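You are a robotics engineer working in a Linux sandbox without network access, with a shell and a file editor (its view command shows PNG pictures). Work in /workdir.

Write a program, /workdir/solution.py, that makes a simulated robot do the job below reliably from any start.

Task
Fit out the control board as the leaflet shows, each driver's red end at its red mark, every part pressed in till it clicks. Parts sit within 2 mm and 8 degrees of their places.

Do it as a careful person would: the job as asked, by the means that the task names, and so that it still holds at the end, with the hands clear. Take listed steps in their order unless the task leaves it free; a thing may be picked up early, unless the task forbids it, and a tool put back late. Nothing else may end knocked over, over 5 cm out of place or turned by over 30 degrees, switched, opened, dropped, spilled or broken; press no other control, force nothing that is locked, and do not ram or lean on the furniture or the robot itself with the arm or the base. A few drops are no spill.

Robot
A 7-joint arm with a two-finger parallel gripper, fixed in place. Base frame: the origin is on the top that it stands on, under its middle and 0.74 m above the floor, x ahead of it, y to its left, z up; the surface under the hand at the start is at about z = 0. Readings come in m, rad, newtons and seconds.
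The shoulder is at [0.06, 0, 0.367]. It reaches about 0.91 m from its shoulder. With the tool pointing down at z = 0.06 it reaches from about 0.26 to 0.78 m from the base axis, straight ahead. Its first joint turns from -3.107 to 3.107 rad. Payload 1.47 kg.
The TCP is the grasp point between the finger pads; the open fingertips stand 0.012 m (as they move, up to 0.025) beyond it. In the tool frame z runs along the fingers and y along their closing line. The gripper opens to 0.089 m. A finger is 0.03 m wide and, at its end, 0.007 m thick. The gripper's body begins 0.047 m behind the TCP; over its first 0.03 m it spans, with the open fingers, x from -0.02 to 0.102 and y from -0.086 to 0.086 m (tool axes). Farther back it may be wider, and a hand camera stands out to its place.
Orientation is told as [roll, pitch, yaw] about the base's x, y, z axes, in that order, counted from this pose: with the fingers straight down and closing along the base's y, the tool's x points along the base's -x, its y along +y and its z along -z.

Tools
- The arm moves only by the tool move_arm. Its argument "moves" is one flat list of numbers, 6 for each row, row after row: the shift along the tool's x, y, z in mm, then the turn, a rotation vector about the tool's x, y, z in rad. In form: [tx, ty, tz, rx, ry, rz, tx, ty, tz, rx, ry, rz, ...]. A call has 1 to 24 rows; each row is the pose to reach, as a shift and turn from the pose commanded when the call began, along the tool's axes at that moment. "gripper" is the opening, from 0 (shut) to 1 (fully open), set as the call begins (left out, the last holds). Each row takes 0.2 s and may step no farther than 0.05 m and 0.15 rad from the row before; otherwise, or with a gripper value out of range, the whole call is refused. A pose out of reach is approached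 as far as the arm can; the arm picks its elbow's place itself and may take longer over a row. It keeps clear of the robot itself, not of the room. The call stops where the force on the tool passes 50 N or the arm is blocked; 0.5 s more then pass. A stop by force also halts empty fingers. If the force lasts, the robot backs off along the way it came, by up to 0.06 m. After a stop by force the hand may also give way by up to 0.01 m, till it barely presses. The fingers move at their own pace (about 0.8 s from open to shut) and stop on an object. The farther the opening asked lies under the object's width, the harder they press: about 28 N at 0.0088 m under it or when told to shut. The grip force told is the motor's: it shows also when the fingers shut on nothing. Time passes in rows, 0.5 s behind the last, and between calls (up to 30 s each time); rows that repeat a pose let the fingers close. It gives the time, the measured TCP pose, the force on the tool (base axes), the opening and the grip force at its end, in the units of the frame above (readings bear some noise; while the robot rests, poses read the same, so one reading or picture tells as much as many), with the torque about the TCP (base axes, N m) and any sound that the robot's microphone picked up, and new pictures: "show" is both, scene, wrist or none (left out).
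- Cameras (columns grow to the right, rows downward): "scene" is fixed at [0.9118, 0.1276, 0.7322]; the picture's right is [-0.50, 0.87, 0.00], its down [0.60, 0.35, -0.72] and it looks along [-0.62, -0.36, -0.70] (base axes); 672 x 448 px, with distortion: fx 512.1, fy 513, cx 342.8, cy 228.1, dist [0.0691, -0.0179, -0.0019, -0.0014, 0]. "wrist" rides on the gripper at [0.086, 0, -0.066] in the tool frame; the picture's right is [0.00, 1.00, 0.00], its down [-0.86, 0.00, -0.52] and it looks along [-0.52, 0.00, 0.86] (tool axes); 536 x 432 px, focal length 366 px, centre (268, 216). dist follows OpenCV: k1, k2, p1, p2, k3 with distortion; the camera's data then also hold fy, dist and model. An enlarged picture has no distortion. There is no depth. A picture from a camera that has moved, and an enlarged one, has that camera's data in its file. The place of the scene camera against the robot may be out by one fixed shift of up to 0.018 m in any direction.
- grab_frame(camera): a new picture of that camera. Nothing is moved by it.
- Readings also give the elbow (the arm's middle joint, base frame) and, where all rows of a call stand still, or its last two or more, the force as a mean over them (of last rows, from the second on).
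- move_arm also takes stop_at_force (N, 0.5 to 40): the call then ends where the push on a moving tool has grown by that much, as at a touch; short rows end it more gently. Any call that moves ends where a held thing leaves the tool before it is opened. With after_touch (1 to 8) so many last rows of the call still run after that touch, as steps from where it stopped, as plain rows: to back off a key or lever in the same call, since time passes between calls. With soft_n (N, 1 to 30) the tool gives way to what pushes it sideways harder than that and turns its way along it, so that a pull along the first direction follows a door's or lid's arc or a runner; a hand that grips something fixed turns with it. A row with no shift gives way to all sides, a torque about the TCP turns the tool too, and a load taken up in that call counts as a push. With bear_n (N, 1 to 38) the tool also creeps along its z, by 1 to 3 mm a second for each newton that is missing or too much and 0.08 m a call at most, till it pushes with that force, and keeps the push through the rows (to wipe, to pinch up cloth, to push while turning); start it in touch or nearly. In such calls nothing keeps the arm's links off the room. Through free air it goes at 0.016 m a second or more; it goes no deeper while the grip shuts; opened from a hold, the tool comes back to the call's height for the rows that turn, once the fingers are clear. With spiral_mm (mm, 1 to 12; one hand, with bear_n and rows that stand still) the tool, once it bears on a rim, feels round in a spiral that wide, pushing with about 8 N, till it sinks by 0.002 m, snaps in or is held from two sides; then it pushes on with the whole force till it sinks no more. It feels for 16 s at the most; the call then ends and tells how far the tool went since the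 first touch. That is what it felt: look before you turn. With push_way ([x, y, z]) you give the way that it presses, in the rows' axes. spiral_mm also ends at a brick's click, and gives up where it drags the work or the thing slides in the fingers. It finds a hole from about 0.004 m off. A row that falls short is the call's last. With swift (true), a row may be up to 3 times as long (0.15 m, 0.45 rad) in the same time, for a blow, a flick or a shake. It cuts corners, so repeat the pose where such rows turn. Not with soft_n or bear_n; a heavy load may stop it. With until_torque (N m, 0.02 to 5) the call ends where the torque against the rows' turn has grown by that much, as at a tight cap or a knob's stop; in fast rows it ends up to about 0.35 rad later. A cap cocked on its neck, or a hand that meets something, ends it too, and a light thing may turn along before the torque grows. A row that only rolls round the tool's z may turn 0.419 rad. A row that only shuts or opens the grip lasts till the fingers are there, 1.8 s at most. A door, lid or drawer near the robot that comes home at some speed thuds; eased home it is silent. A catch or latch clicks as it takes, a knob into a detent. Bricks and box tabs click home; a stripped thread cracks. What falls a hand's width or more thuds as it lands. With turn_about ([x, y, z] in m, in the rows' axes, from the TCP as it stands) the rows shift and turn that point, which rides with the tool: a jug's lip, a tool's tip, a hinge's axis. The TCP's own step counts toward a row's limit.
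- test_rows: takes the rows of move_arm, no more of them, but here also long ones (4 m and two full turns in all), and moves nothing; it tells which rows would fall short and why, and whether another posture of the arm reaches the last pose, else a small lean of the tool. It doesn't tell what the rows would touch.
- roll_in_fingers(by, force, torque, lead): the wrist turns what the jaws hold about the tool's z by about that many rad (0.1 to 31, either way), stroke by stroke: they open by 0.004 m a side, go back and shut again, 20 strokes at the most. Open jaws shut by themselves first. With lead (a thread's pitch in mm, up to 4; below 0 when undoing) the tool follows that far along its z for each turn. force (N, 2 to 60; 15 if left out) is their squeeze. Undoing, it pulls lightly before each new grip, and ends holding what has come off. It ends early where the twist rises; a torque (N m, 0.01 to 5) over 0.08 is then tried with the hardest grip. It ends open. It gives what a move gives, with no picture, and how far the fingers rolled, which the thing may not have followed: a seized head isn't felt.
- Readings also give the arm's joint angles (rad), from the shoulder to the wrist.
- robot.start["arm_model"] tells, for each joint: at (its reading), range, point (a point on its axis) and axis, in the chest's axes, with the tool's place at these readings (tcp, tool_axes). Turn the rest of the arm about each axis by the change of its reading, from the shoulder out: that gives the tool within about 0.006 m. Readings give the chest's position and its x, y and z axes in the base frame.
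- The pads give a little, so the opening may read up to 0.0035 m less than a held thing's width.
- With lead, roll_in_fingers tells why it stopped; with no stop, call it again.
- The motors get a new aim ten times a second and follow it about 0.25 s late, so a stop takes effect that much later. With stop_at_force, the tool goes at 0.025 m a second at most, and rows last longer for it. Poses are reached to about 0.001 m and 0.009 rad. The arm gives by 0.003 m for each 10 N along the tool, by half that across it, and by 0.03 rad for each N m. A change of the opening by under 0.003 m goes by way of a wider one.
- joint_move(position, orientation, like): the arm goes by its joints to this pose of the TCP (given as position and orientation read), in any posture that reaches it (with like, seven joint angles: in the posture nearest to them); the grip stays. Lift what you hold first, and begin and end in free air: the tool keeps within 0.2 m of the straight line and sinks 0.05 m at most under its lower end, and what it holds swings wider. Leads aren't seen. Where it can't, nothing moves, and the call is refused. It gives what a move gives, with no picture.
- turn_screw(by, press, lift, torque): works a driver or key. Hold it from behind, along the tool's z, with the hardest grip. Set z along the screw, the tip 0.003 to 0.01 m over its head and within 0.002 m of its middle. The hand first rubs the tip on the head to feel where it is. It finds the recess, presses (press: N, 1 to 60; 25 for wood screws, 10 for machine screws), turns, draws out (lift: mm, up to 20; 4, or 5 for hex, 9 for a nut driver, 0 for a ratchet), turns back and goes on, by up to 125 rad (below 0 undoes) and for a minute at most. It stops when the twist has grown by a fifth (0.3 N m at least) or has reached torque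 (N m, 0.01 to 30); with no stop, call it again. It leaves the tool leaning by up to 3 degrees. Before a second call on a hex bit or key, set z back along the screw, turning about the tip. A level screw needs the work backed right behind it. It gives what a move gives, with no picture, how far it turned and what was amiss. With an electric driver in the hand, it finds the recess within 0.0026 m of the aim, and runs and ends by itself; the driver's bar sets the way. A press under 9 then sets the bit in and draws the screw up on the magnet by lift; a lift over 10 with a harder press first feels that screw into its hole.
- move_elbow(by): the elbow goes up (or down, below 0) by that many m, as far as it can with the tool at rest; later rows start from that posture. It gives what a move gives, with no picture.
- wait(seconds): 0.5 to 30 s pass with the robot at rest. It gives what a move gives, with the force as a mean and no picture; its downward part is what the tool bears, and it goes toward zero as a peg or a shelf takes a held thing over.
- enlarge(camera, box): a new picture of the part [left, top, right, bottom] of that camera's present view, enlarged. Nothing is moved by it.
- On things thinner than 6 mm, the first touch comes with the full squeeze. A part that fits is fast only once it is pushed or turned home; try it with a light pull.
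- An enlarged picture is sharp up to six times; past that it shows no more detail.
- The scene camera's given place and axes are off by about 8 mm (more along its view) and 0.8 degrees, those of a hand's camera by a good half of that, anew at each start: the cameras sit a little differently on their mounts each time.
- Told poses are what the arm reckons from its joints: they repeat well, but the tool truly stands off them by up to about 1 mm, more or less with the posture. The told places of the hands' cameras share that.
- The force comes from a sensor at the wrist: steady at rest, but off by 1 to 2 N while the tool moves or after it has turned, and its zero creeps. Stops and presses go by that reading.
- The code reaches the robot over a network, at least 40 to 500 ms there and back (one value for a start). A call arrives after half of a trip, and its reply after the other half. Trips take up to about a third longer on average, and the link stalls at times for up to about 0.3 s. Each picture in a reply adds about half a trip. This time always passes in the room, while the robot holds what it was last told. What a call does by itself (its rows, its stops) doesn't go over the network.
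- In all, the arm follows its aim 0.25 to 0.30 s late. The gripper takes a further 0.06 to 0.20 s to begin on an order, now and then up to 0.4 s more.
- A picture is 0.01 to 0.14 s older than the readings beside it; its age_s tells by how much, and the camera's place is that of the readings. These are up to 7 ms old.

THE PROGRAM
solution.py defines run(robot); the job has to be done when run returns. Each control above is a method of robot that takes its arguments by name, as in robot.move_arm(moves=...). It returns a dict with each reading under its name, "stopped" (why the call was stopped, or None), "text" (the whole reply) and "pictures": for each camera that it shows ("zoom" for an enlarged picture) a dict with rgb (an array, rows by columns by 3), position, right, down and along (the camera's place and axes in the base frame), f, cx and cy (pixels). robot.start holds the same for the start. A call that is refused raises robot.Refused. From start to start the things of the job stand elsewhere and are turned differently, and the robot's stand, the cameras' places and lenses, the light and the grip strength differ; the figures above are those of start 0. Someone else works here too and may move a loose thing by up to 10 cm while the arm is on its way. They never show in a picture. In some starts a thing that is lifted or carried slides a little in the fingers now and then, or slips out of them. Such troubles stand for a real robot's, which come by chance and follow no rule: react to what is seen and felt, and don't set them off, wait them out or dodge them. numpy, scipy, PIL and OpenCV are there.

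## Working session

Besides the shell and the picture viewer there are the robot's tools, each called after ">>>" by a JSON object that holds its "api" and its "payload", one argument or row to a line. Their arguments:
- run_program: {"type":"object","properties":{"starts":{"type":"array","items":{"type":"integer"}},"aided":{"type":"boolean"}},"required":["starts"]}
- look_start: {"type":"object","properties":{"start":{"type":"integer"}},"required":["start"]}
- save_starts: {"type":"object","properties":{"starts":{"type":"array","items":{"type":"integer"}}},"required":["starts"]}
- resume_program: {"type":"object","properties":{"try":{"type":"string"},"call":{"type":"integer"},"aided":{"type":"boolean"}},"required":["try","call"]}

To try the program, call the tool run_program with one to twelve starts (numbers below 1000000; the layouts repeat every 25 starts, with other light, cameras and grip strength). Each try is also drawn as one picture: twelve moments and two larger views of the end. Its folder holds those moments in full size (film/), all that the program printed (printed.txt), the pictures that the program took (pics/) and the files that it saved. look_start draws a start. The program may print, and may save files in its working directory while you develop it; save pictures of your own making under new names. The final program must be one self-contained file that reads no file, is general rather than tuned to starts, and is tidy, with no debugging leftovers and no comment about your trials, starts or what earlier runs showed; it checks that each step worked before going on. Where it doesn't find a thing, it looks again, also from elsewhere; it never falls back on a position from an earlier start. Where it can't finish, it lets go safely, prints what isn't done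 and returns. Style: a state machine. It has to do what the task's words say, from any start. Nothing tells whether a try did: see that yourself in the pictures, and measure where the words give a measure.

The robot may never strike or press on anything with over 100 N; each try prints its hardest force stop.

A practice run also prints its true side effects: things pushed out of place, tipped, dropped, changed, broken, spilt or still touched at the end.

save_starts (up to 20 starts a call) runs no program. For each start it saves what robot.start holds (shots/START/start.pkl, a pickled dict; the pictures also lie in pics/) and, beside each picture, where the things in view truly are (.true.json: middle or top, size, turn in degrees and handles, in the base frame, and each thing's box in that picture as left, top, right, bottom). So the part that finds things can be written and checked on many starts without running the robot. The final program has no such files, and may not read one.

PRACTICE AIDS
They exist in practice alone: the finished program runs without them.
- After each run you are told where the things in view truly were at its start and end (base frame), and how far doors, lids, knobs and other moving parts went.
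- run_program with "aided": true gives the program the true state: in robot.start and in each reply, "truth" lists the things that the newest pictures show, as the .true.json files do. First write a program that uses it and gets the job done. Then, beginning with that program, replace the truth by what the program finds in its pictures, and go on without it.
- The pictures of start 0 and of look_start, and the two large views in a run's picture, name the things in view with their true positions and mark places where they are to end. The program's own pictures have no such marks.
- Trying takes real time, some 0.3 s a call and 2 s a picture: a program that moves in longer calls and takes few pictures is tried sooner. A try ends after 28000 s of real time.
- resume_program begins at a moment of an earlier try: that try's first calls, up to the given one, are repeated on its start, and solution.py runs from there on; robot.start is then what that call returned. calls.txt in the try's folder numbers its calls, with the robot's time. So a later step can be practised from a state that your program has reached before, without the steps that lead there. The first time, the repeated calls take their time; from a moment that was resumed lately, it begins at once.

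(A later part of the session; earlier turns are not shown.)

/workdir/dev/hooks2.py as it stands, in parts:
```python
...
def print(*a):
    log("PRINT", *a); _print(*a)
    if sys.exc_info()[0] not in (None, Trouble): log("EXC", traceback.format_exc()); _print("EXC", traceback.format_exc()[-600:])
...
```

```bash
cd /workdir && cat build.sh && ls && wc -l src/*.py && cat src/60_sight.py
```

```text
#!/bin/bash
# usage: build.sh [extra dev file appended]
cat src/*.py $1 > solution.py; python3 -m py_compile solution.py && wc -l solution.py
__pycache__
build.sh
dev
pics
runs
shots
solution.py
src
start0
tmp
   215 src/10_geometry.py
   242 src/20_models.py
   362 src/30_vision.py
   162 src/40_arm.py
   153 src/50_world.py
   440 src/60_sight.py
   362 src/70_plan.py
   492 src/80_job.py
  2428 total

# ----------------------------------------------------------------------------
# Looking: finding the board, the leaflet, the racks and the parts.
# ----------------------------------------------------------------------------

# Colours that parts are spotted by, and the colours on the board that may pass for them.
FAMILIES, LOOKALIKES = ([[MATERIALS.index(m) for m in names.split()] for names in group] for group in (
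    ("blue", "gold yellow orange", "red", "green", "purple"), ("blue teal", "yellow red", "red", "green", "blue")))
PINCHED = (0.02, 0.05, 0.02)   # how far a held part may turn about the tool's axes
ANYHOW = Rotation.random(900, random_state=0).as_matrix()
CLOSE_VIEWS = [(170, 0, 0.0), (170, -15, 0.3), (170, 20, 0.5), (230, 0, 0.6), (230, -20, 0.8), (230, 31, 1.0),
               (230, 50, 1.2), (320, -20, 1.6), (320, 0, 1.6), (320, 45, 1.8)]   # distance, pitch in degrees, cost
SIDE_VIEWS = [(190, -15, 0.0), (250, -15, 0.4), (190, 0, 0.8), (320, -20, 1.2), (250, 15, 2.0)]
WIDE_VIEWS = [(330, 15, 0.0), (330, 0, 0.2), (330, 31, 0.3), (400, -15, 0.8)]
BOARD_VIEWS = [(250, 20, 0), (220, 0, 1.5), (220, -15, 0), (220, 0, -1.5), (220, 38, 3.14), (220, -10, 2.4),
               (250, 10, 0.8), (250, 10, -0.8), (250, 20, -2.4)]   # distance, pitch in degrees, side


def viewpoint(target, distance, pitch, azimuth):
    """The pose of the tool in which its camera looks straight at a point."""
    R = turn(EZ * azimuth) @ turn(EY * pitch * DEG) @ FINGERS_DOWN
    return pose(R, target - R @ apply(CAMERA, (0, 0, distance)))


def over(thing, point, margin=0.0):
    """Whether a point lies above or in a thing that stands level."""
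    local, shape = apply(inverse(thing.T), point)[..., :2], thing.kind.shape
    return ((local > shape.low[:2] - margin) & (local < shape.high[:2] + margin)).all(-1)


def paint(mask, view, thing, boxes):
    for corners in apply(thing.T, thing.kind.shape.corners[boxes]):
        if ((corners - view.eye) @ view.T[:3, 2]).min() > 20:
            cv2.fillConvexPoly(mask, cv2.convexHull(view.project(corners).round().astype(np.int32)), 1)


def fit_rack(starts, views):
    """The pose of a rack that suits the views best, and its support. Of near equals, that from the earliest start."""
    prior = stiffness((5, 5, 0.3), (0.002, 0.002, 0.05))
    fits = [fit_edges(RACK.shape, T, views, prior, (7, 4, 2.5, 1.5), limit=250)[::2] for T in starts]
    return next((T, support) for T, support in fits if support > max(other for _, other in fits) - 0.01)


def fit_leaflet(T, views):
    """The pose of the leaflet's face that suits the views, and its weight."""
    prior = stiffness((10, 10, 0.5), (0.003, 0.003, 0.05))
    return fit_edges(LEAFLET.shape, centred_leaflet(T, views), views, prior, (10, 6, 4, 3))[:2]


class Sight:
    def __init__(self, world):
        self.world, self.arm = world, world.arm
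        self.lens = View(self.arm.robot.start["pictures"]["wrist"])
        self.correction, self.gains = np.eye(4), None   # of the camera's place and of its colours

    # Pictures

    def view_of(self, picture, *without):
        gains = TABLE_COLOUR * 255 / np.median(picture["rgb"], axis=(0, 1)) if self.gains is None else self.gains
        view = View(picture, self.correction, gains)
        self.arm.tool = view.tool   # the camera's place is told more steadily than the tool's
        view.hiding = self.world.things(*without) + [Thing(hand(round(self.arm.opening - 1.5)), view.tool)]
        held = self.world.held
        if held and held not in without:
            view.hiding.append(Thing(held.kind, view.tool @ held.grip))
        return view

    def snap(self):
        """A whole picture. Only the hand, the stand and the leaflet count as hiding things."""
        world = self.world
        small = [t for t in world.things() if t not in (world.stand, world.leaflet)]
        return self.view_of(self.arm.robot.grab_frame(camera="wrist")["pictures"]["wrist"], *small)

    def zoom(self, point, size, *without):
        """An enlarged picture of what lies round a point, size mm across."""
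        lens = self.lens
        lens.T = self.arm.tool @ CAMERA @ self.correction
        whole = np.array([lens.width, lens.height])
        extent = whole * np.clip(size * lens.scale_at(point) / lens.height, 1 / 6, 1)
        corner = np.clip(lens.project(point) - extent / 2, 0, whole - extent)
        reply = self.arm.robot.enlarge(camera="wrist", box=[round(x) for x in (*corner, *(corner + extent))])
        return self.view_of(reply["pictures"]["zoom"], *without)

    def close_up(self, part, T):
        return self.zoom(apply(T, part.kind.shape.middle), 2 * part.kind.shape.radius + 8, part)

    def refit(self, part, T, view=None, twist=0.02, play=2.0):
        """Fit a part closely, near a pose that it should have. The play is that along the closing line."""
        view = view or self.close_up(part, T)
        firm, slack = (stiffness((shift, min(shift, play), shift), twist, view.tool[:3, :3]) for shift in (1.0, 2.0))
        rough = fit_edges(part.kind.shape, T, [view], firm, (2.0, 1.2))[0]
        matches = [Match(part.kind, start, view, slack, (0.8, 0.5, 0.35, 0.3), limit=900) for start in (rough, T)]
        return max(matches, key=lambda m: m.found)   # in glare the rough fit may stray from a pose that was right

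    def measure_grip(self):
        """Find how the held part sits between the fingers, where it may have slid. Tells whether it was made out."""
        part = self.world.held
        view = self.close_up(part, self.arm.tool @ part.grip)

        def slid(shift):
            return self.refit(part, view.tool @ shifted(part.grip, shift), view, PINCHED, part.play)

        match = slid(np.zeros(3))
        for distance, enough in ((2.5, 0.8), (5.0, 0.7)):
            if match.support < enough:
                other = max((slid(turn(EY * angle) @ (distance * EZ)) for angle in np.arange(8) * math.pi / 4),
                            key=lambda m: m.found)
                match = other if other.found > 1.15 * match.found and other.support > match.support + 0.1 else match
        if match.support > 0.55:
            part.grip = inverse(view.tool) @ match.T
        if match.support > 0.8:
            part.play = 0.02   # from one finger toward the other it cannot slide
        return match.support > 0.55

    def is_home(self, T, seat):
        """Whether a part is seen to be in a seat. Its distance from the camera is less certain than its bearing."""
        miss, ray = difference(T, seat), unit(seat[:3, 3] - apply(self.arm.tool, CAMERA[:3, 3]))
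        across, along = np.linalg.norm(np.cross(miss[:3], ray)), abs(miss[:3] @ ray)
        return across < 2 and along < 5 and np.linalg.norm(miss[3:]) < 8 * DEG

    def board_from_here(self, socket):
        """The board's pose as the camera has it from where it is now."""
        board = self.world.board
        T, centre, prior = board.T, apply(board.T, socket.seat[:3, 3]), stiffness(1.5, 0.008)
        views = [self.zoom(centre, size, board) for size in (95, 42)]
        T = fit_edges(BOARD.shape, T, views[:1], prior, (2.5, 1.5, 0.8), limit=1500)[0]
        T, _, support, _ = fit_edges(BOARD.shape, T, views, prior, (0.6, 0.4, 0.3), board.T, 3000)
        return T if support > 0.45 else board.T

    # Where to look from

    def rate_viewpoints(self, poses):
        """Postures for the poses, and what it costs to go there."""
        obstacles = self.world.obstacles(floor=self.world.unknown)
        joints, cost = self.world.postures(poses, obstacles)
        cost += 0.08 * np.abs(joints - self.arm.joints).sum(1)
        return joints, np.where(self.world.hand().clearance(poses, obstacles, 15.0) > 12, cost, np.inf)

    def look_at(self, point, views=CLOSE_VIEWS, azimuth=None, shun=(), without=()):
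        """Point the camera at a point, from the wanted side or at least not from a shunned one."""
        options = list(itertools.product(views, np.arange(16) * math.pi / 8))
        poses = np.array([viewpoint(point, distance, pitch, a) for (distance, pitch, _), a in options])
        joints, cost = self.rate_viewpoints(poses)
        targets, hiders = point + 9 * np.array([EX, -EX, EY, -EY, -0.5 * EZ]), self.world.things(*without)
        for k in np.flatnonzero(np.isfinite(cost)):
            eye, ((_, _, extra), a) = apply(poses[k], CAMERA[:3, 3]), options[k]
            cost[k] += extra + 4 * np.mean(first_hit(hiders, eye, targets - eye)[0] < 0.97)
            cost[k] += 0 if azimuth is None else 2 * abs(wrap(a - azimuth))
            cost[k] += sum(3 * max(1 - np.linalg.norm(unit(eye - point) - unit(other - point)) / 0.7, 0)
                           for other in shun)
        return any(np.isfinite(cost[k]) and self.world.travel(poses[k], joints[k]) for k in np.argsort(cost)[:8])

    # The fixed things

    def find_board(self):
        start = self.arm.robot.start["pictures"]["scene"]
        scene = View(start, gains=TABLE_COLOUR.mean() * 255 / np.median(start["rgb"]))
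        scene.hiding = [self.world.stand]
        yaws, axis = np.arange(0, 180, 5) * DEG, self.arm.kinematics.points[0] * [1, 1, 0]
        guesses = [T[:3, 3] for _, T in find_footprints(BOARD, [scene], axis, 700, yaws, 4.0)[:2]]
        ahead = heading(self.arm.tool[:3, 3] - axis)
        guesses += [axis + turn(EZ * (ahead + a)) @ (380 * EX) for a in (0, 0.7, -0.7)]
        for guess in guesses:
            if not self.look_at(guess, [(450, 31, 0), (450, 15, 0.3)]):
                continue
            view = self.snap()
            score, T = find_footprints(BOARD, [view], guess, 360, yaws)[0]
            if score > 0.3:
                self.balance(view, T)
                view = self.zoom(T[:3, 3], 190)
                patch, prior = Patch(view, T[:3, 3], 125, 1.0), stiffness(4, (0.02, 0.02, 0.06))
                fits = [fit_edges(BOARD.shape, T @ pose(turn(EZ * a)), [view], prior, (5, 3, 2, 1))
                        for a in (0, math.pi)]
                T, _, support, _ = max(fits, key=lambda fit: patch.compare(BOARD.shape, fit[0], BOARD.colours)[0])
                if support > 0.4:
                    x, y, _ = view.on_level(view.project(T[:3, 3]), 0)
                    self.world.board = Thing(BOARD, flat_pose(x, y, heading(T[:3, 0])))
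                    return True
        return False

    def balance(self, view, board):
        """Set the colours by the bare table round the board."""
        points = np.array([(x, y, 0) for x in range(-200, 201, 8) for y in range(-160, 161, 8)
                           if abs(x) > 115 or abs(y) > 70], float)
        points = apply(board, points)
        colours = view.sample(view.project(points[view.sees(points)])[None], 1.5)[0] / view.gains
        brightness = colours.sum(1)
        tint = np.median(colours / brightness[:, None], axis=0)
        self.gains = TABLE_COLOUR / (tint * np.percentile(brightness, 70))

    def find_leaflet(self):
        world, views = self.world, []
        board = world.board.T
        yaws = heading(board[:3, 0]) + np.arange(-40, 41, 2) * DEG
        for x in (0, -140, 140, -280, 280):
            if not self.look_at(apply(board, (x, 150, 0)), [(520, 20, 0), (520, 0, 0.2), (460, 31, 0.4)],
                                azimuth=heading(-board[:3, 1])):
                continue
            views.append(self.snap())
            score, T = find_footprints(LEAFLET, views, apply(board, (0, 180, 0)), 480, yaws, 4.0)[0]
            T, weight = fit_leaflet(T @ LEAFLET_LEAN, views)
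            if score > 0.45 and np.linalg.inv(weight)[:2, :2].trace() < 9:
                world.leaflet, world.unknown = Thing(LEAFLET, T), LOW
                world.leaflet.views = views
                return True
        return False

    def sight_board(self):
        """The camera's told pose, the board's pose in the camera's frame, the root of its weight, and its support.
        The camera may sit well off along its line of sight, so the board is sought at several distances."""
        board, prior = self.world.board, stiffness(5, 0.02)
        view = self.zoom(board.middle, 170, board)
        patch, ray = Patch(view, board.middle, 160, 1.0), unit(board.middle - view.eye)
        starts = [patch.slide(BOARD.shape, shifted(board.T, d * ray), BOARD.colours)[1] for d in range(-24, 25, 12)]
        T = max((fit_edges(BOARD.shape, T, [view], prior, (3, 2, 1.5, 1), limit=400) for T in starts + [board.T]),
                key=lambda fit: fit[2])[0]
        T, weight, support, _ = fit_edges(BOARD.shape, T, [view], prior, (1.5, 1, 0.7, 0.5), limit=900)
        spread = np.linalg.inv(weight) + np.linalg.inv(stiffness(0.3, 0.001))
        return view.told, inverse(view.T) @ T, np.linalg.cholesky(np.linalg.inv(spread)).T, support

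    def calibrate(self):
        """Look at the board from all round, and work out where it is and how the camera sits."""
        board, leaflet, sightings = self.world.board, self.world.leaflet, []
        guess = board.T

        def misfit(x):
            correction, T = nudged(np.eye(4), x[:6]), nudged(guess, x[6:])
            return np.concatenate([root @ difference(told @ correction @ seen, T) for told, seen, root, _ in sightings]
                                  + [x[:3] / (4, 4, 7), x[3:6] / 0.012, [T[2, 3] / 0.5], T[2, :2] / 0.002])

        for distance, pitch, azimuth in BOARD_VIEWS:
            if len(sightings) < 6 and self.look_at(board.middle, [(distance, pitch, 0), (distance + 60, 15, 1)],
                                                   heading(-guess[:3, 1]) + azimuth, without=[board]):
                sightings.append(self.sight_board())
                enough = max(0.74, *(sighting[3] for sighting in sightings)) - 0.12
                sightings[:] = [sighting for sighting in sightings if sighting[3] > enough]
                x = least_squares(misfit, np.zeros(12), x_scale=[1, 1, 1, 0.01, 0.01, 0.01] * 2,
                                  loss="soft_l1", f_scale=3).x
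                self.correction, board.T = nudged(np.eye(4), x[:6]), nudged(guess, x[6:])
        for view in leaflet.views:
            view.T = view.told @ self.correction
        leaflet.T = fit_leaflet(leaflet.T, leaflet.views)[0]
        return len(sightings) >= 3

    # The loose things

    def survey(self, distance, finished, first=None):
        """Look over the work area, always where most is still unseen, till all is seen or it is finished."""
        world = self.world
        (x0, y0), (x1, y1) = WORK_AREA
        cells, targets = (apply(world.board.T, [(x, y, 8) for x in np.arange(x0 + rim, x1 - rim + 1, step)
                                                for y in np.arange(y0 + rim, y1 - rim + 1, step)])
                          for rim, step in ((0, 25), (75, 100)))
        standing = Solid.joined([t.kind.solid.at(t.T) for t in (world.stand, world.leaflet)])
        cells = cells[standing.distances(cells).min(1) > 0]
        poses = np.array([viewpoint(target, distance, pitch, a) for target in targets for pitch in (-10, 20, 45)
                          for a in (np.arange(6) + distance / 100) * math.pi / 3])
        joints, cost = self.rate_viewpoints(poses)
        poses, joints, cost = (x[np.isfinite(cost)] for x in (poses, joints, cost))
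        covers = np.array([self.coverage(T, cells) for T in poses])
        worth = np.ones(len(cells))
        if first is not None:
            worth += 30 / (1 + (np.linalg.norm(cells - first, axis=1) / 100) ** 4)
        while not finished():
            gain = covers @ worth
            best = np.argmax(gain / (2 + cost + 0.1 * np.abs(joints - self.arm.joints).sum(1)))
            if gain[best] < 3:
                return
            if world.travel(poses[best], joints[best]):
                self.scan()
                worth[covers[best]] = 0
            covers[best] = False

    def coverage(self, tool, cells):
        """The cells that a picture from this pose shows well."""
        lens, world = self.lens, self.world
        lens.T, lens.hiding = tool @ CAMERA, [world.stand, world.leaflet, Thing(hand(round(self.arm.opening)), tool)]
        return lens.overlooks(cells, 25)

    def scan(self, focus=None):
        """Bring what is known of the things in view up to date. Those near the focus are looked at anew.
        Gives the parts that were recognised."""
        world, view = self.world, self.snap()
        self.update_racks(view)
        hsv = to_hsv(view.image(0.8))
        vivid = hsv[..., 1] * hsv[..., 2] > 0.06
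        colours = [vivid & (np.max([likeness(hsv, m) for m in family], axis=0) > 0.5) for family in FAMILIES]
        anew = []
        for part in list(world.loose):
            if view.overlooks(part.middle + 14 * np.array([EX, -EX, EY, -EY]), 3).all():
                if not self.still_there(view, hsv, part):
                    world.loose.remove(part)
                elif focus is not None and np.linalg.norm(part.middle - focus) < (70 if part.range > 260 else 14):
                    world.loose.remove(part)
                    anew.append(part)
        world.strays = [s for s in world.strays if not view.overlooks(s.middle[None], 25)[0]]
        found, tried = [], np.zeros(hsv.shape[:2], bool)
        while blob := self.next_blob(view, hsv, colours, tried):
            pixels, whole = blob
            tried[pixels[:, 1], pixels[:, 0]] = True
            (x, y), size, angle = cv2.minAreaRect(view.on_level(pixels, 12)[:, :2].astype(np.float32))
            ours = max(size) < 70 and world.outside(np.array([x, y, 0])) < 60
            shares = {m: likeness(hsv[pixels[:, 1], pixels[:, 0]], m).mean() for family in FAMILIES for m in family}
            kinds = [k for k in world.wanted() if shares[k.colours[0]] > 0.25 or max(map(shares.get, k.colours)) > 0.5]
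            part = self.identify(view, pixels.mean(0), kinds) if ours and whole else None
            if part:
                world.loose = [p for p in world.loose if np.linalg.norm(p.middle - part.middle) > 9] + [part]
                found.append(part)
            elif whole or not ours:
                stray = Kind("stray", [box("none", *np.add(size, 2), (0, min(max(size) + 5, 32)))], spacing=100.0)
                stray.kinds = kinds if ours else []
                world.strays.append(Thing(stray, flat_pose(x, y, angle * DEG)))
        for old in anew:   # on ground of its own colour a part may not stand out
            if all(np.linalg.norm(old.middle - t.middle) > 14 for t in found + world.strays):
                if part := self.identify(view, view.project(old.middle), [old.kind]):
                    world.loose.append(part)
                    found.append(part)
        world.strays = [s for s in world.strays if all(np.linalg.norm(s.middle - p.middle) > 16 for p in world.loose)]
        return [p for p in found if p in world.loose]

    def still_there(self, view, hsv, part):
        """Whether a picture shows the part's colours where they should be, or else cannot show them."""
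        mask = np.zeros((view.height, view.width), np.uint8)
        paint(mask, view, part, np.s_[:])
        x, y = np.argwhere(mask)[:, ::-1].T
        rays = view.rays(np.c_[x, y])
        depth, material = first_hit([part], view.eye, rays)
        weight = np.where(COLOURED[material], 1.0, 0.3) * (np.isfinite(depth) & (material != MATERIALS.index("metal")))
        shown = weight * (first_hit(self.world.things(part), view.eye, rays)[0] > 0.97 * depth)
        return shown.sum() <= 0.4 * weight.sum() or np.average(likeness(hsv[y, x], material), weights=shown) > 0.18

    def next_blob(self, view, hsv, colours, tried):
        """The largest patch of a part's colour that no known thing accounts for: its pixels, and
        whether the picture shows all of it."""
        world, best, most = self.world, None, 22.0
        known, board = np.zeros((2, view.height, view.width), np.uint8)
        for part in world.loose + list(world.seated.values()):
            paint(known, view, part, np.s_[:])
        paint(board, view, world.board, [0])
        bare = (board > 0) & (likeness(hsv, MATERIALS.index("pcb")) > 0.3)
        if bare.sum() > 2000:   # a green plug is told from the bare board by being brighter
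            bare &= hsv[..., 2] < max(1.65 * np.median(hsv[bare][:, 2]), 0.32)
        margin = np.ones((2 * round(2 + 900 / max(view.eye[2], 100)) + 1,) * 2, np.uint8)
        for lookalikes, mask in zip(LOOKALIKES, colours):
            explained = known.copy()
            paint(explained, view, world.board, np.isin(BOARD.shape.material, lookalikes))
            explained = bare | (cv2.dilate(explained, margin) > 0)
            mask = cv2.morphologyEx(np.uint8(mask & ~explained & ~tried), cv2.MORPH_CLOSE, np.ones((3, 3), np.uint8))
            _, labels, stats, centres = cv2.connectedComponentsWithStats(mask)
            points = view.on_level(centres, 12)
            for k in np.flatnonzero(stats[1:, 4] > 14) + 1:
                area = stats[k, 4] / view.scale_at(points[k]) ** 2
                if area > most and view.overlooks(points[k][None])[0]:
                    pixels = np.argwhere((labels == k) & ~tried)[:, ::-1]
                    if len(pixels) > 14:
                        best, most = (pixels, view.shows(pixels, 3).all()), area
        return best

    def identify(self, wide, pixel, kinds):
        """The part that shows at a pixel of a whole picture, if it is of one of the kinds."""
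        world = self.world
        if not kinds:
            return None
        raised = any(over(t, wide.on_level(pixel, 20), 3) for t in world.racks + [world.board])
        middles = {k: wide.on_level(pixel, 30 if k is STICK else 22 if raised else 9) for k in kinds}
        view = self.zoom(wide.on_level(pixel, 15), 58, *world.strays, *world.racks)
        matches = [recognise(k, view, middles[k], [turn(EZ * yaw) @ T[:3, :3] for T, _ in k.rests
                                                   for yaw in np.arange(24) * 15 * DEG]) for k in kinds]
        matches.sort(key=lambda m: -m.merit)
        best = self.settle(matches[0], view)
        if not best.sure and (best is matches[0] or best.support < 0.7):
            best = matches[0]
            for kind in [m.kind for m in matches]:
                if not best.sure:
                    best = max(best, recognise(kind, view, middles[kind], ANYHOW, 6), key=lambda m: m.merit)
            best = self.settle(best, view)
        fixed = Solid.joined([TABLE, BOARD.solid.at(world.board.T)]).with_berth(0)
        body = Solid.of(best.kind.shape.boxes[:1]).clearance(best.T[None], fixed)[0]
        if not best.good or body < -0.025 * np.linalg.norm(best.T[:3, 3] - view.eye):
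            return None
        part = Thing(best.kind, best.T)
        part.support, part.range = best.support, np.linalg.norm(part.middle - view.eye)
        return part

    def settle(self, match, view):
        """Set a match down on what bears it, if it lies as a part at rest does."""
        kind, racks, view, settled = match.kind, self.world.racks, copy.copy(view), []
        view.hiding = view.hiding + racks
        prior = stiffness((1.5, 1.5, 0.25), (0.004, 0.004, 0.1))
        for seen in [match.T @ twin for twin in kind.twins[:1 if match.sure else None]]:
            middle = apply(seen, kind.shape.middle)
            rest = max((T for T, _ in kind.rests), key=lambda T: T[2, :3] @ seen[2, :3])
            R = seen[:3, :3] @ aligning(rest[2, :3], seen[2, :3])
            T, ray = pose(R, middle - R @ kind.shape.middle), middle - view.eye
            raised = any(over(rack, middle, -3) for rack in racks) or over(self.world.board, middle, -24)
            levels = [] if raised else [0.0]
            if any(over(rack, middle, 4) for rack in racks):
                levels += [RACK_TOP] + [RACK_TOP - kind.foot] * bool(rest[2, 2] > 0.99)
            doubt = 1 if match.sure else 2
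            at_rest = rest[2, :3] @ seen[2, :3] > math.cos(doubt * 9 * DEG)
            for drop in kind.lowest(T) - np.array(levels):
                if at_rest and abs(drop) < doubt * (3.5 + 0.025 * np.linalg.norm(ray)):
                    rough = shifted(T, -drop * ray / ray[2])
                    rough = fit_edges(kind.outline, rough, [view], prior, () if match.sure else (2.5, 1.2))[0]
                    settled.append(Match(kind, rough, view, prior, (0.8, 0.5, 0.35)))
        level = max(settled, key=lambda m: m.merit, default=match)
        if settled and not level.sure:
            beside = [shifted(level.T, turn(EZ * angle) @ EX) for angle in np.arange(6) * math.pi / 3]
            level = max(level, *(Match(kind, T, view, prior, (0.6, 0.5, 0.35)) for T in beside), key=lambda m: m.merit)
        return level if level.quality > match.quality - 0.05 and level.support > match.support - 0.12 else match

    def update_racks(self, view):
        """Forget the racks that are gone, and fit those that show; known ones only from near by. Unless a rack
        has been moved, its clearest and its latest picture so far take part."""
        world, seen = self.world, []
        top = np.array([(x, y, RACK_TOP) for x in range(-72, 73, 8) for y in (-13, 13)], float)
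        for rack in list(world.racks):
            points = apply(rack.T, top)
            points = points[view.overlooks(points, 3)]
            if len(points) > 12 and view.likeness(points[None], "grey").mean() < 0.3:
                world.racks.remove(rack)
        centre = view.on_level(view.centre, RACK_TOP)
        reach = 3 * round(np.linalg.norm(centre - view.eye) * 0.36)
        for score, T in find_footprints(RACK, [view], centre, reach, np.arange(0, 180, 4) * DEG):
            same = [rack for rack in world.racks if over(rack, apply(T, top), 2).mean() > 0.2]
            misplaced = world.outside(T[:3, 3]) > 0 or over(world.board, apply(T, top), -5).any()
            distant = np.linalg.norm(T[:3, 3] - view.eye) > 520
            if score < 0.36 or misplaced or any(distant or rack in seen for rack in same):
                continue
            starts, scores = [shifted(T, along * T[:3, 0]) for along in (0, -8, 8, -16, 16)], {view: score}
            T, support = fit_rack(starts, [view])
            for known in same[:1]:
                steadier, agreement = fit_rack([known.T, T, *starts], [*known.scores, view])
                if agreement > support - 0.2:
                    clearest = max(known.scores, key=known.scores.get)
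                    T, support, scores[clearest] = steadier, agreement, known.scores[clearest]
            if support > 0.3:
                seen.append(Thing(RACK, T))
                seen[-1].scores = scores
                world.racks = [rack for rack in world.racks if rack not in same] + seen[-1:]
```

```bash
cd /workdir && ./build.sh && python3 -c "
import solution; print('ok', hasattr(solution,'run'))" && awk 'length>120' solution.py | wc -l && python3 -m pyflakes solution.py 2>&1 | head; cp solution.py dev/final_v2.py; diff dev/final_v1.py dev/final_v2.py; cat src/80_job.py
```

```text
2428 solution.py
ok True
0
python3.13: No module named pyflakes
1148a1149,1150
> BOARD_VIEWS = [(250, 20, 0), (220, 0, 1.5), (220, -15, 0), (220, 0, -1.5), (220, 38, 3.14), (220, -10, 2.4),
>                (250, 10, 0.8), (250, 10, -0.8), (250, 20, -2.4)]   # distance, pitch in degrees, side
1175a1178,1183
> def fit_leaflet(T, views):
>     """The pose of the leaflet's face that suits the views, and its weight."""
>     prior = stiffness((10, 10, 0.5), (0.003, 0.003, 0.05))
>     return fit_edges(LEAFLET.shape, centred_leaflet(T, views), views, prior, (10, 6, 4, 3))[:2]
> 
> 
1327,1328c1335
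<             T, prior = centred_leaflet(T @ LEAFLET_LEAN, views), stiffness((10, 10, 0.5), (0.003, 0.003, 0.05))
<             T, weight, *_ = fit_edges(LEAFLET.shape, T, views, prior, (10, 6, 4, 3))
---
>             T, weight = fit_leaflet(T @ LEAFLET_LEAN, views)
1330a1338
>                 world.leaflet.views = views
1333a1342,1354
>     def sight_board(self):
>         """The camera's told pose, the board's pose in the camera's frame, the root of its weight, and its support.
>         The camera may sit well off along its line of sight, so the board is sought at several distances."""
>         board, prior = self.world.board, stiffness(5, 0.02)
>         view = self.zoom(board.middle, 170, board)
>         patch, ray = Patch(view, board.middle, 160, 1.0), unit(board.middle - view.eye)
>         starts = [patch.slide(BOARD.shape, shifted(board.T, d * ray), BOARD.colours)[1] for d in range(-24, 25, 12)]
>         T = max((fit_edges(BOARD.shape, T, [view], prior, (3, 2, 1.5, 1), limit=400) for T in starts + [board.T]),
>                 key=lambda fit: fit[2])[0]
>         T, weight, support, _ = fit_edges(BOARD.shape, T, [view], prior, (1.5, 1, 0.7, 0.5), limit=900)
>         spread = np.linalg.inv(weight) + np.linalg.inv(stiffness(0.3, 0.001))
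>         return view.told, inverse(view.T) @ T, np.linalg.cholesky(np.linalg.inv(spread)).T, support
> 
1336c1357
<         board, sightings = self.world.board, []
---
>         board, leaflet, sightings = self.world.board, self.world.leaflet, []
1341,1342c1362,1363
<             return np.concatenate([root @ difference(told @ correction @ seen, T) for told, seen, root in sightings]
<                                   + [x[:3] / 4, x[3:6] / 0.012, [T[2, 3] / 0.5], T[2, :2] / 0.002])
---
>             return np.concatenate([root @ difference(told @ correction @ seen, T) for told, seen, root, _ in sightings]
>                                   + [x[:3] / (4, 4, 7), x[3:6] / 0.012, [T[2, 3] / 0.5], T[2, :2] / 0.002])
1344,1355c1365,1370
<         for distance, pitch, azimuth in ((250, 20, 0), (220, 0, 1.5), (220, -15, 0), (220, 0, -1.5), (220, 38, 3.14),
<                                          (220, -10, 2.4)):
<             if not self.look_at(board.middle, [(distance, pitch, 0), (distance + 60, 15, 1)],
<                                 heading(-guess[:3, 1]) + azimuth, without=[board]):
<                 continue
<             view = self.zoom(board.middle, 170, board)
<             T = Patch(view, board.middle, 160, 1.0).slide(BOARD.shape, board.T, BOARD.colours)[1]
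<             T, weight, support, _ = fit_edges(BOARD.shape, T, [view], stiffness(5, 0.02), (3, 2, 1.5, 1, 0.7, 0.5),
<                                               limit=900)
<             if support > 0.62:
<                 spread = np.linalg.inv(weight) + np.linalg.inv(stiffness(0.3, 0.001))
<                 sightings.append((view.told, inverse(view.T) @ T, np.linalg.cholesky(np.linalg.inv(spread)).T))
---
>         for distance, pitch, azimuth in BOARD_VIEWS:
>             if len(sightings) < 6 and self.look_at(board.middle, [(distance, pitch, 0), (distance + 60, 15, 1)],
>                                                    heading(-guess[:3, 1]) + azimuth, without=[board]):
>                 sightings.append(self.sight_board())
>                 enough = max(0.74, *(sighting[3] for sighting in sightings)) - 0.12
>                 sightings[:] = [sighting for sighting in sightings if sighting[3] > enough]
1358a1374,1376
>         for view in leaflet.views:
>             view.T = view.told @ self.correction
>         leaflet.T = fit_leaflet(leaflet.T, leaflet.views)[0]

# ----------------------------------------------------------------------------
# The job, as a state machine.
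# ----------------------------------------------------------------------------

TOUCH, PULL, TUG = 4.0, 9.0, 22.0   # N that count as a touch, as a light pull and as a firm one
PRESSES = (4, 7, 11, 15, 19, 24, 30)   # N with which a part is pressed, one after the other
# Where a part is tried beside its seat as seen: along the camera's line of sight, and across it.
POKES = np.array([(0, 0), (0, 0), (0.8, 0), (-0.8, 0), (0, 0.8), (0, -0.8), (1.6, 0), (-1.6, 0)])
LOOKING = 50.0                  # the opening at which the fingers leave the view free
MOST_ATTEMPTS, MOST_TROUBLES = 30, 80   # for one socket, and in all
SEARCH_DISTANCES = (330, 250, 430)


class Job:
    """Each state is a method that does its step, checks it and gives the next state."""

    def __init__(self, robot):
        self.arm = Arm(robot)
        self.world = World(self.arm)
        self.sight, self.planner = Sight(self.world), Planner(self.world)
        self.socket = self.part = self.carry = None
        self.goal = None         # the socket, or None while a part is only being put out of the way
        self.seat = self.bias = None   # where the held part is to go, and how far beside that it is aimed
        self.lags = []           # by how much the arm has missed its aims over the socket
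        self.misjudged = 0.0     # by how much the held part has been felt to be lower than it is seen
        self.way_out = []        # poses by which the hand leaves where it is
        self.last_seen = None    # where a part was before it went missing
        self.attempts = self.searches = self.carries = self.pokes = self.mishaps = self.troubles = 0
        self.given_up, self.stuck = [], []   # sockets, and places from which a part could not be got
        self.clicked, self.shaken = [], []   # sockets whose parts have clicked, and those to be looked at again
        self.remedies = []       # for a part that cannot be grasped where it lies; they take turns

    def run(self):
        state = self.rise
        while state:
            try:
                state = state()
            except Exception as trouble:   # whatever it is, the hand has to be got clear
                print(f"Trouble: {trouble}.")
                self.troubles += 1
                if self.troubles > (MOST_TROUBLES + 5 if self.socket else 5):
                    state = self.report
                elif self.socket:
                    state = self.recover

    # Getting to know the bench

    def rise(self):
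        arm = self.arm
        if not arm.slide(shifted(arm.aim, EZ * max(TALL + 60 - arm.aim[2, 3], 1))):
            arm.slide(shifted(arm.aim, -20 * unit(arm.aim[:3, 3] * [1, 1, 0])))
        return self.find_board

    def find_board(self):
        return self.find_leaflet if self.sight.find_board() else self.report

    def find_leaflet(self):
        return self.calibrate if self.sight.find_leaflet() else self.report

    def calibrate(self):
        return self.survey if self.sight.calibrate() else self.report

    def survey(self):
        self.sight.survey(380, lambda: False)
        return self.choose

    # Choosing a part

    def candidates(self):
        return [p for p in self.world.loose if p.kind is self.socket.kind]

    def choose(self):
        world = self.world
        if self.shaken:
            return self.review
        socket = next((s for s in SOCKETS if s not in world.seated and s not in self.given_up), None)
        if socket is None or self.troubles > MOST_TROUBLES:
            return self.finish
        if socket is not self.socket:
            self.socket, self.attempts, self.searches, self.carries, self.planner.failures = socket, 0, 0, 0, []
            self.remedies = [self.rake, self.pluck]
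        if self.attempts >= MOST_ATTEMPTS:
            return self.give_up
        if not self.candidates():
            return self.search
        mouth = apply(world.board.T, socket.seat[:3, 3])
        self.part, self.goal = min(self.candidates(), key=lambda p: np.linalg.norm(p.middle - mouth)
                                   + 2000 * max(0.8 - p.support, 0)
                                   + 1000 * any(np.linalg.norm(p.middle - place) < 10 for place in self.stuck)), socket
        if blocker := self.planner.covering(socket, self.part):
            self.part, self.goal = blocker, None
        return self.make_out if self.part in world.strays else self.inspect

    def look_round(self, thing, finished):
        """Look anew at a thing, from other sides, till it is finished."""
        eyes = [apply(self.arm.tool, CAMERA[:3, 3])]
        while not finished() and len(eyes) < 3 and self.sight.look_at(thing.middle, shun=eyes, without=[thing]):
            eyes.append(apply(self.arm.tool, CAMERA[:3, 3]))
            self.sight.scan(thing.middle)

    def make_out(self):
        """Something unknown lies in the way into the socket. If no look tells what it is, touch has to."""
        world, middle = self.world, self.part.middle
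        self.attempts += 1
        self.arm.grip(WIDEST)

        def near(stray):
            return np.linalg.norm(stray.middle - middle) < 25

        self.look_round(self.part, lambda: not any(map(near, world.strays)))
        world.strays = [s for s in world.strays if not near(s)]
        return self.choose

    def search(self):
        """Look at what could not be made out and at the board, then over the bench again, and last at the other
        parts, as the missing one may have been mistaken for one of them."""
        sight, kind = self.sight, self.socket.kind
        if self.searches == len(SEARCH_DISTANCES):
            return self.give_up
        self.arm.grip(WIDEST)
        if self.last_seen is not None and sight.look_at(self.last_seen, WIDE_VIEWS):
            sight.scan()
        for stray in [s for s in self.world.strays if kind in s.kind.kinds][:4]:
            self.look_round(stray, self.candidates)
        self.look_round(self.world.board, self.candidates)
        if not self.candidates():
            sight.survey(SEARCH_DISTANCES[self.searches], self.candidates, self.last_seen)
            self.searches += 1
        for part in sorted(self.world.loose, key=lambda p: p.support):
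            self.look_round(part, self.candidates)
        return self.choose

    def give_up(self):
        self.given_up.append(self.socket)
        return self.choose

    def inspect(self):
        """Take a close look at the part and at what lies round it."""
        part, sight = self.part, self.sight
        self.attempts += 1
        self.last_seen = part.middle
        self.arm.grip(max(self.arm.asked, LOOKING))
        eyes = []
        for _ in range(3):
            if not sight.look_at(self.last_seen, shun=eyes, without=[part]):
                break
            eyes.append(apply(self.arm.tool, CAMERA[:3, 3]))
            found = [p for p in sight.scan(self.last_seen) if p.kind is part.kind]
            nearest = min(found, key=lambda p: np.linalg.norm(p.middle - self.last_seen), default=None)
            if nearest and np.linalg.norm(nearest.middle - self.last_seen) < 25:
                self.part = nearest
                return self.plan
            unclear = any(np.linalg.norm(s.middle - self.last_seen) < 25 for s in self.world.strays)
            if part not in self.world.loose and not unclear:
                break
        if part in self.world.loose:
            self.world.loose.remove(part)
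        return self.choose

    def plan(self):
        """Plan a carry. Where there is none, make room: take a neighbour away, or get the part into the open."""
        if self.attempts > MOST_ATTEMPTS:
            return self.choose
        planner, part = self.planner, self.part
        self.carry = planner.plan(part, self.goal, REGRASP * (1 + self.carries / 2))
        if self.carry:
            return self.reach
        for other in planner.neighbours(part, self.goal):
            if planner.plan(other, None):
                self.part, self.goal = other, None
                return self.inspect
        self.shaken = [s for s, other in self.world.seated.items() if np.linalg.norm(other.middle - part.middle) < 35]
        self.remedies.reverse()
        return self.remedies[-1]

    def pluck(self):
        self.carry = self.planner.pluck(self.part)
        if self.carry:
            return self.reach
        self.attempts += 1
        self.stuck.append(self.part.middle)
        return self.choose

    def rake(self):
        arm, part = self.arm, self.part
        push = self.planner.rake(part)
        if push is None:
            self.attempts += 0.5
            return self.plan
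        (above, start, end), joints = push
        self.planner.failures.append(start)
        arm.grip(0)
        if not self.world.travel(above, joints):
            return self.choose
        self.way_out = [above]
        self.touch_down(start)
        begin, stroke = arm.aim, end[:3, 3] - start[:3, 3]
        arm.slide(shifted(begin, stroke), step=4.0, stop_at_force=PULL)
        done = arm.aim[:3, 3] - begin[:3, 3]
        part.T = shifted(part.T, unit(done) * max(np.linalg.norm(done) - 8, 0))
        back = shifted(arm.aim, -unit(stroke) * min(np.linalg.norm(done), 8))
        self.way_out = [back, shifted(back, 50 * EZ)]
        self.withdraw()
        return self.inspect

    # Taking it

    def reach(self):
        arm, part, carry = self.arm, self.part, self.carry
        far, _, tool = carry.taking.path()
        arm.grip(carry.width + SPARE)
        if self.world.travel(far, carry.taking.joints):
            match = self.sight.refit(part, part.T, twist=0.03)
            if match.followed and np.linalg.norm(match.T[:3, 3] - part.T[:3, 3]) < 4:
                part.T = match.T
                return self.grasp
        self.planner.failures.append(tool)
        return self.choose

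    def touch_down(self, *way):
        """Go along a way with care. A touch just short of its end is eased off, an earlier one is trouble."""
        arm = self.arm
        arm.slide(*way, step=5.0, stop_at_force=TOUCH)
        if touched := arm.stopped:
            arm.slide(shifted(arm.aim, 0.6 * EZ))
        if np.linalg.norm(arm.aim[:3, 3] - way[-1][:3, 3]) > 2.5:
            self.planner.failures.append(way[-1])
            raise Trouble("the hand met something on its way" if touched else "the arm fell short")

    def grasp(self):
        arm, world, part, carry = self.arm, self.world, self.part, self.carry
        far, near, tool = carry.taking.path(part.T if carry.leaving else None)
        self.way_out = [near, far]
        self.touch_down(far, near, tool)
        match = self.sight.refit(part, part.T)
        if match.quality < 0.3 and not match.followed and not match.hidden:
            self.planner.failures.append(tool)
            raise Trouble("the part is no longer between the fingers")
        planned, seen = inverse(carry.taking.grasp), inverse(arm.tool) @ (match.T if match.followed else part.T)
        part.grip = nudged(planned, difference(seen, planned) * [1, 0, 1, 0, 1, 0])   # the fingers centre and square it
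        for opening in (0,) if carry.leaving else (carry.width - 1.8, carry.width - 5):   # a small bite must be gentle
            if not arm.laden:
                arm.grip(max(opening, 0))
        if not self.holds():
            self.planner.failures.append(tool)
            raise Trouble("the fingers did not close on the part")
        world.loose.remove(part)
        world.held, part.play, self.mishaps = part, 1.0, 0
        return self.lift

    def lift(self):
        """Raise the part. One that is fast in its own socket is left there."""
        arm, world, part = self.arm, self.world, self.part
        self.carries += 1
        pull = PULL if self.goal in self.clicked else TUG
        if not arm.slide(self.way_out[0], step=3.0, stop_at_force=pull) and self.holds():
            if self.goal and any(self.sight.is_home(part.T, seat) for seat in world.seats(self.goal)):
                self.seat = part.T
                return self.release
            if not arm.slide(self.way_out[0], step=3.0, stop_at_force=TUG):
                self.planner.failures.append(arm.aim)
                world.loose.append(self.let_go())
                raise Trouble("the part is caught")
        self.withdraw()
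        if self.carry.leaving:
            return self.bring
        self.planner.failures.append(self.carry.taking.path()[2])
        return self.lay_down

    def holds(self):
        return -4.5 < self.arm.opening - self.carry.width < 1.5 and self.arm.laden

    def withdraw(self):
        if self.way_out:
            way, self.way_out = self.way_out, []
            self.arm.slide(*way, step=10.0)

    def after_slip(self, shift=1.5, twist=3 * DEG):
        """Measure how the part sits in the hand. Gives the state that deals with a slip, if there was one."""
        self.world.check_hold()
        if not self.holds() or not self.sight.measure_grip():
            return self.lay_down
        slip = difference(self.part.grip, inverse(self.carry.leaving.grasp))
        return self.replan if np.linalg.norm(slip[:3]) > shift or np.linalg.norm(slip[3:]) > twist else None

    def bring(self):
        carry = self.carry
        if state := self.after_slip():
            return state
        if not self.world.travel(carry.leaving.path()[0], carry.leaving.joints):
            self.planner.failures.append(carry.leaving.path()[2])
            return self.replan
        if state := self.after_slip():
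            return state
        carry.leaving.grasp = inverse(self.part.grip)
        far, near, _ = carry.leaving.path()
        self.way_out = [near, far]
        return self.arrive if carry.final else self.set_down

    def replan(self):
        """Plan on from the way that the part really sits in the hand."""
        self.withdraw()
        self.attempts += 0.5
        if self.attempts > MOST_ATTEMPTS:
            return self.lay_down
        for goal in dict.fromkeys((self.goal, None)):
            if carry := self.planner.plan(self.part, goal, REGRASP * (1 + self.carries / 2), self.carry.width):
                self.carry = carry
                return self.bring
        return self.lay_down

    def set_down(self):
        far, near, tool = self.carry.leaving.path()
        self.touch_down(far, near, shifted(tool, 3 * EZ))
        self.arm.slide(shifted(tool, -3 * EZ), step=0.5, stop_at_force=2.0)
        self.world.loose.append(self.let_go())
        self.planner.failures.append(tool)   # if the part does not stay as it is left, another way is tried
        self.withdraw()
        return self.inspect if self.goal else self.choose

    def lay_down(self):
        """Put the part on an open spot just as it sits in the hand, to be found anew."""
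        arm, world = self.arm, self.world
        self.withdraw()
        poses = np.array([flat_pose(x, y, yaw, 150) @ pose(FINGERS_DOWN)
                          for x, y, _ in self.planner.free_spots(self.part) for yaw in np.arange(8) * math.pi / 4])
        joints, cost = self.sight.rate_viewpoints(poses)
        if not any(np.isfinite(cost[k]) and world.travel(poses[k], joints[k]) for k in np.argsort(cost)[:6]):
            raise Trouble("there is no free way for the part")
        world.check_hold()
        self.way_out, self.last_seen = [arm.aim], arm.aim[:3, 3] * [1, 1, 0]
        arm.slide(shifted(arm.aim, EZ * (fingertip(arm.opening) + 1 - arm.aim[2, 3])), step=1.5, stop_at_force=2.5)
        self.let_go()
        self.withdraw()
        return self.look_for_it

    def let_go(self):
        part, self.world.held = self.world.held, None
        part.T = self.arm.tool @ part.grip
        self.arm.grip(max(self.carry.width, self.arm.opening) + SPARE)
        return part

    # Fitting it

    def sight_seat(self):
        """The part's seat as the camera has it from here."""
        return self.sight.board_from_here(self.socket) @ inverse(self.world.board.T) @ self.carry.leaving.part_pose

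    def hover(self, gap):
        """Go to where the part's foot is so far above the socket."""
        arm = self.arm
        goal = shifted(self.seat, (self.part.kind.foot + gap) * EZ + self.bias) @ inverse(self.part.grip)
        self.lags.append(difference(arm.aim, arm.tool) * [1, 1, 0, 1, 1, 1])
        if not arm.slide(nudged(goal, sum(self.lags) / (len(self.lags) + 0.7)), step=2.0, stop_at_force=TOUCH):
            arm.slide(shifted(arm.aim, EZ))

    def arrive(self):
        far, near, _ = self.carry.leaving.path()
        self.bias, self.lags, self.misjudged, self.pokes = np.zeros(3), [], 0.0, 0
        self.touch_down(far, shifted(near, 2 * EZ))
        self.seat = self.sight_seat()
        self.hover(3.0)
        return self.align

    def align(self):
        """Bring the part's foot just over the socket's mouth, by sight."""
        arm, part = self.arm, self.part
        self.seat = self.sight_seat()
        for _ in range(4):
            if state := self.after_slip(3.0, 6 * DEG):
                return state
            miss = difference(arm.tool @ part.grip, shifted(self.seat, self.bias))
            beside = (miss[:3] + part.kind.foot * np.cross(EZ, miss[3:]))[:2]
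            if np.linalg.norm(beside) < 0.4 and np.linalg.norm(miss[3:]) < 1.5 * DEG:
                break
            self.hover(2.0)
        return self.press

    def press(self):
        """Lower the part into its socket and press ever harder as long as it yields, till it clicks."""
        arm, part, clicks, start = self.arm, self.part, self.arm.clicks, self.arm.tool
        home = shifted(arm.aim, EZ * ((self.seat - arm.tool @ part.grip)[2, 3] + self.misjudged))

        def push(force):
            arm.slide(shifted(home, -EZ * (1.5 + GIVE * force)), step=0.6, stop_at_force=force)

        for force in PRESSES:
            push(force)
            if arm.clicks > clicks:
                self.clicked.append(self.socket)
                push(force + 5)   # it clicks a little before it is home
                return self.release
            sunk = part.kind.foot - (arm.aim - home)[2, 3]
            pushed_aside = np.linalg.norm((arm.tool - start)[:2, 3]) > 2.2
            if (force > TOUCH and sunk < 0.12 * force - 0.4) or pushed_aside or not arm.stopped or not self.holds():
                break
        return self.feel

    def feel(self):
        """The part has not clicked. If it stands on the rim its height is known, and so the aim can be bettered."""
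        arm, part = self.arm, self.part
        self.pokes += 1
        self.after_slip()
        self.seat, T = self.sight_seat(), arm.tool @ part.grip
        ray, height = T[:3, 3] - apply(arm.tool, CAMERA[:3, 3]), T[2, 3] - self.seat[2, 3] - part.kind.foot
        if -1.5 < height < 7.5:
            self.misjudged = 0.8 * height
        lifted = arm.slide(shifted(arm.aim, EZ * max(2 + self.misjudged - height, 1)), step=1.0, stop_at_force=TUG)
        if not lifted and self.sight.is_home(T, self.seat):
            return self.release
        if self.pokes == len(POKES):
            self.planner.failures.append(self.carry.leaving.path()[2])
            return self.lay_down
        self.bias = self.misjudged * ray / ray[2] + turn(EZ * heading(ray))[:, :2] @ POKES[self.pokes]
        self.hover(2.0)
        return self.align

    def release(self):
        part = self.let_go()
        self.withdraw()
        part.T = min(self.world.seats(self.socket), key=lambda T: np.linalg.norm(difference(T, self.seat)[3:]))
        self.world.seated[self.socket] = part
        return self.verify(self.socket)

    def verify(self, socket):
        """See that a socket's part sits in its place; else it counts as loose again."""
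        world, sight, eyes = self.world, self.sight, []
        part = world.seated[socket]
        for _ in range(3):
            match = sight.refit(part, part.T)
            if match.followed and sight.is_home(match.T, part.T):
                return self.choose
            eyes.append(apply(self.arm.tool, CAMERA[:3, 3]))
            sight.look_at(part.middle, SIDE_VIEWS, shun=eyes, without=[part])
        del world.seated[socket]
        self.last_seen = part.middle
        return self.look_for_it

    def review(self):
        """Look at a fitted part that the fingers may have raised while they worked at another."""
        socket = self.shaken.pop()
        part = self.world.seated[socket]
        self.arm.grip(WIDEST)
        return self.verify(socket) if self.sight.look_at(part.middle, SIDE_VIEWS, without=[part]) else self.choose

    # When things go wrong, and at the end

    def recover(self):
        """Get clear, and go on from what is then in the hand."""
        arm, world = self.arm, self.world
        arm.rest()
        if world.held and arm.laden:
            self.mishaps += 1
            return self.replan if self.holds() and self.mishaps == 1 else self.lay_down
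        if world.held:
            self.last_seen, world.held = apply(arm.tool, world.held.grip[:3, 3]) * [1, 1, 0], None
            self.withdraw()
            return self.look_for_it
        if arm.laden:
            arm.grip(arm.opening + SPARE)
        self.withdraw()
        return self.choose

    def look_for_it(self):
        """See where a part has come to lie that left the hand, and whether anything lies on the board."""
        board = self.world.board.middle
        self.attempts += 1
        self.arm.grip(WIDEST)
        for point in [self.last_seen, board][:1 + (np.linalg.norm(self.last_seen - board) > 70)]:
            if self.sight.look_at(point, WIDE_VIEWS):
                self.sight.scan()
        return self.choose

    def finish(self):
        """Raise the hand well clear."""
        arm = self.arm
        joints = self.world.aloft(arm.joints)[-1]
        self.world.travel(arm.kinematics.forward(joints[None])[0][0], joints)
        return self.report

    def report(self):
        if self.world.held:
            self.arm.slide(shifted(self.arm.aim, -EZ * self.arm.aim[2, 3]), step=1.5, stop_at_force=2.5)
            self.let_go()
            self.arm.slide(shifted(self.arm.aim, 50 * EZ))
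        missing = [s.name for s in SOCKETS if s not in self.world.seated]
        print(f"Not done: {', '.join(missing)}." if missing else "All parts are fitted.")


def run(robot):
    Job(robot).run()
```

>>> {"api": "run_program", "payload": {
  "starts": [119]
}}

```text
start 119: the program ran to its end; ended at 2825 s after 1908 calls; force stops 0; side effects: none; picture: runs/044_start119/film.png
truly, at the start (base frame, m): axis driver middle [0.127, 0.622, 0.012], turned 13.0 degrees; extruder driver middle [0.1, 0.39, 0.012], turned 24.0 degrees; axis driver middle [0.359, 0.367, 0.012], turned -30.0 degrees; extruder driver middle [0.174, 0.635, 0.012], turned 58.0 degrees; axis driver middle [0.336, 0.473, 0.012], turned -78.0 degrees; firmware stick middle [0.413, 0.495, 0.027], turned -83.0 degrees; narrow terminal plug middle [0.171, 0.224, 0.01], turned -9.0 degrees; wide terminal plug middle [0.433, 0.245, 0.01], turned -129.0 degrees; narrow terminal plug middle [0.149, 0.185, 0.01], turned -35.0 degrees; blade fuse middle [0.397, 0.204, 0.002], turned -90.0 degrees; bed relay middle [0.46, 0.016, 0.012], turned 45.0 degrees; blade fuse middle [0.289, 0.115, 0.002], turned -115.0 degrees; module rack middle [0.23, 0.575, 0.008], turned -90.0 degrees
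truly, at the end (base frame, m): axis driver middle [0.297, 0.33, 0.025], turned -90.0 degrees; extruder driver middle [0.297, 0.301, 0.025], turned -90.0 degrees; axis driver middle [0.297, 0.388, 0.025], turned -90.0 degrees; extruder driver middle [0.297, 0.272, 0.025], turned -90.0 degrees; axis driver middle [0.297, 0.359, 0.025], turned -90.0 degrees; firmware stick middle [0.26, 0.271, 0.036], turned -90.0 degrees; narrow terminal plug middle [0.234, 0.346, 0.024], turned -90.0 degrees; wide terminal plug middle [0.234, 0.385, 0.024], turned -90.0 degrees; narrow terminal plug middle [0.234, 0.313, 0.024], turned -90.0 degrees; blade fuse middle [0.409, 0.385, 0.002], turned -90.0 degrees; bed relay middle [0.235, 0.275, 0.025], turned -90.0 degrees; blade fuse middle [0.103, 0.448, 0.002], turned 44.0 degrees; module rack middle [0.23, 0.085, 0.008], turned -90.0 degrees; module rack middle [0.34, 0.095, 0.008], turned -90.0 degrees; control board leaflet middle [0.57, 0.297, 0.133], turned -92.0 degrees
Trouble: the fingers did not close on the part.
Not done: 20 A, 10 A.
```

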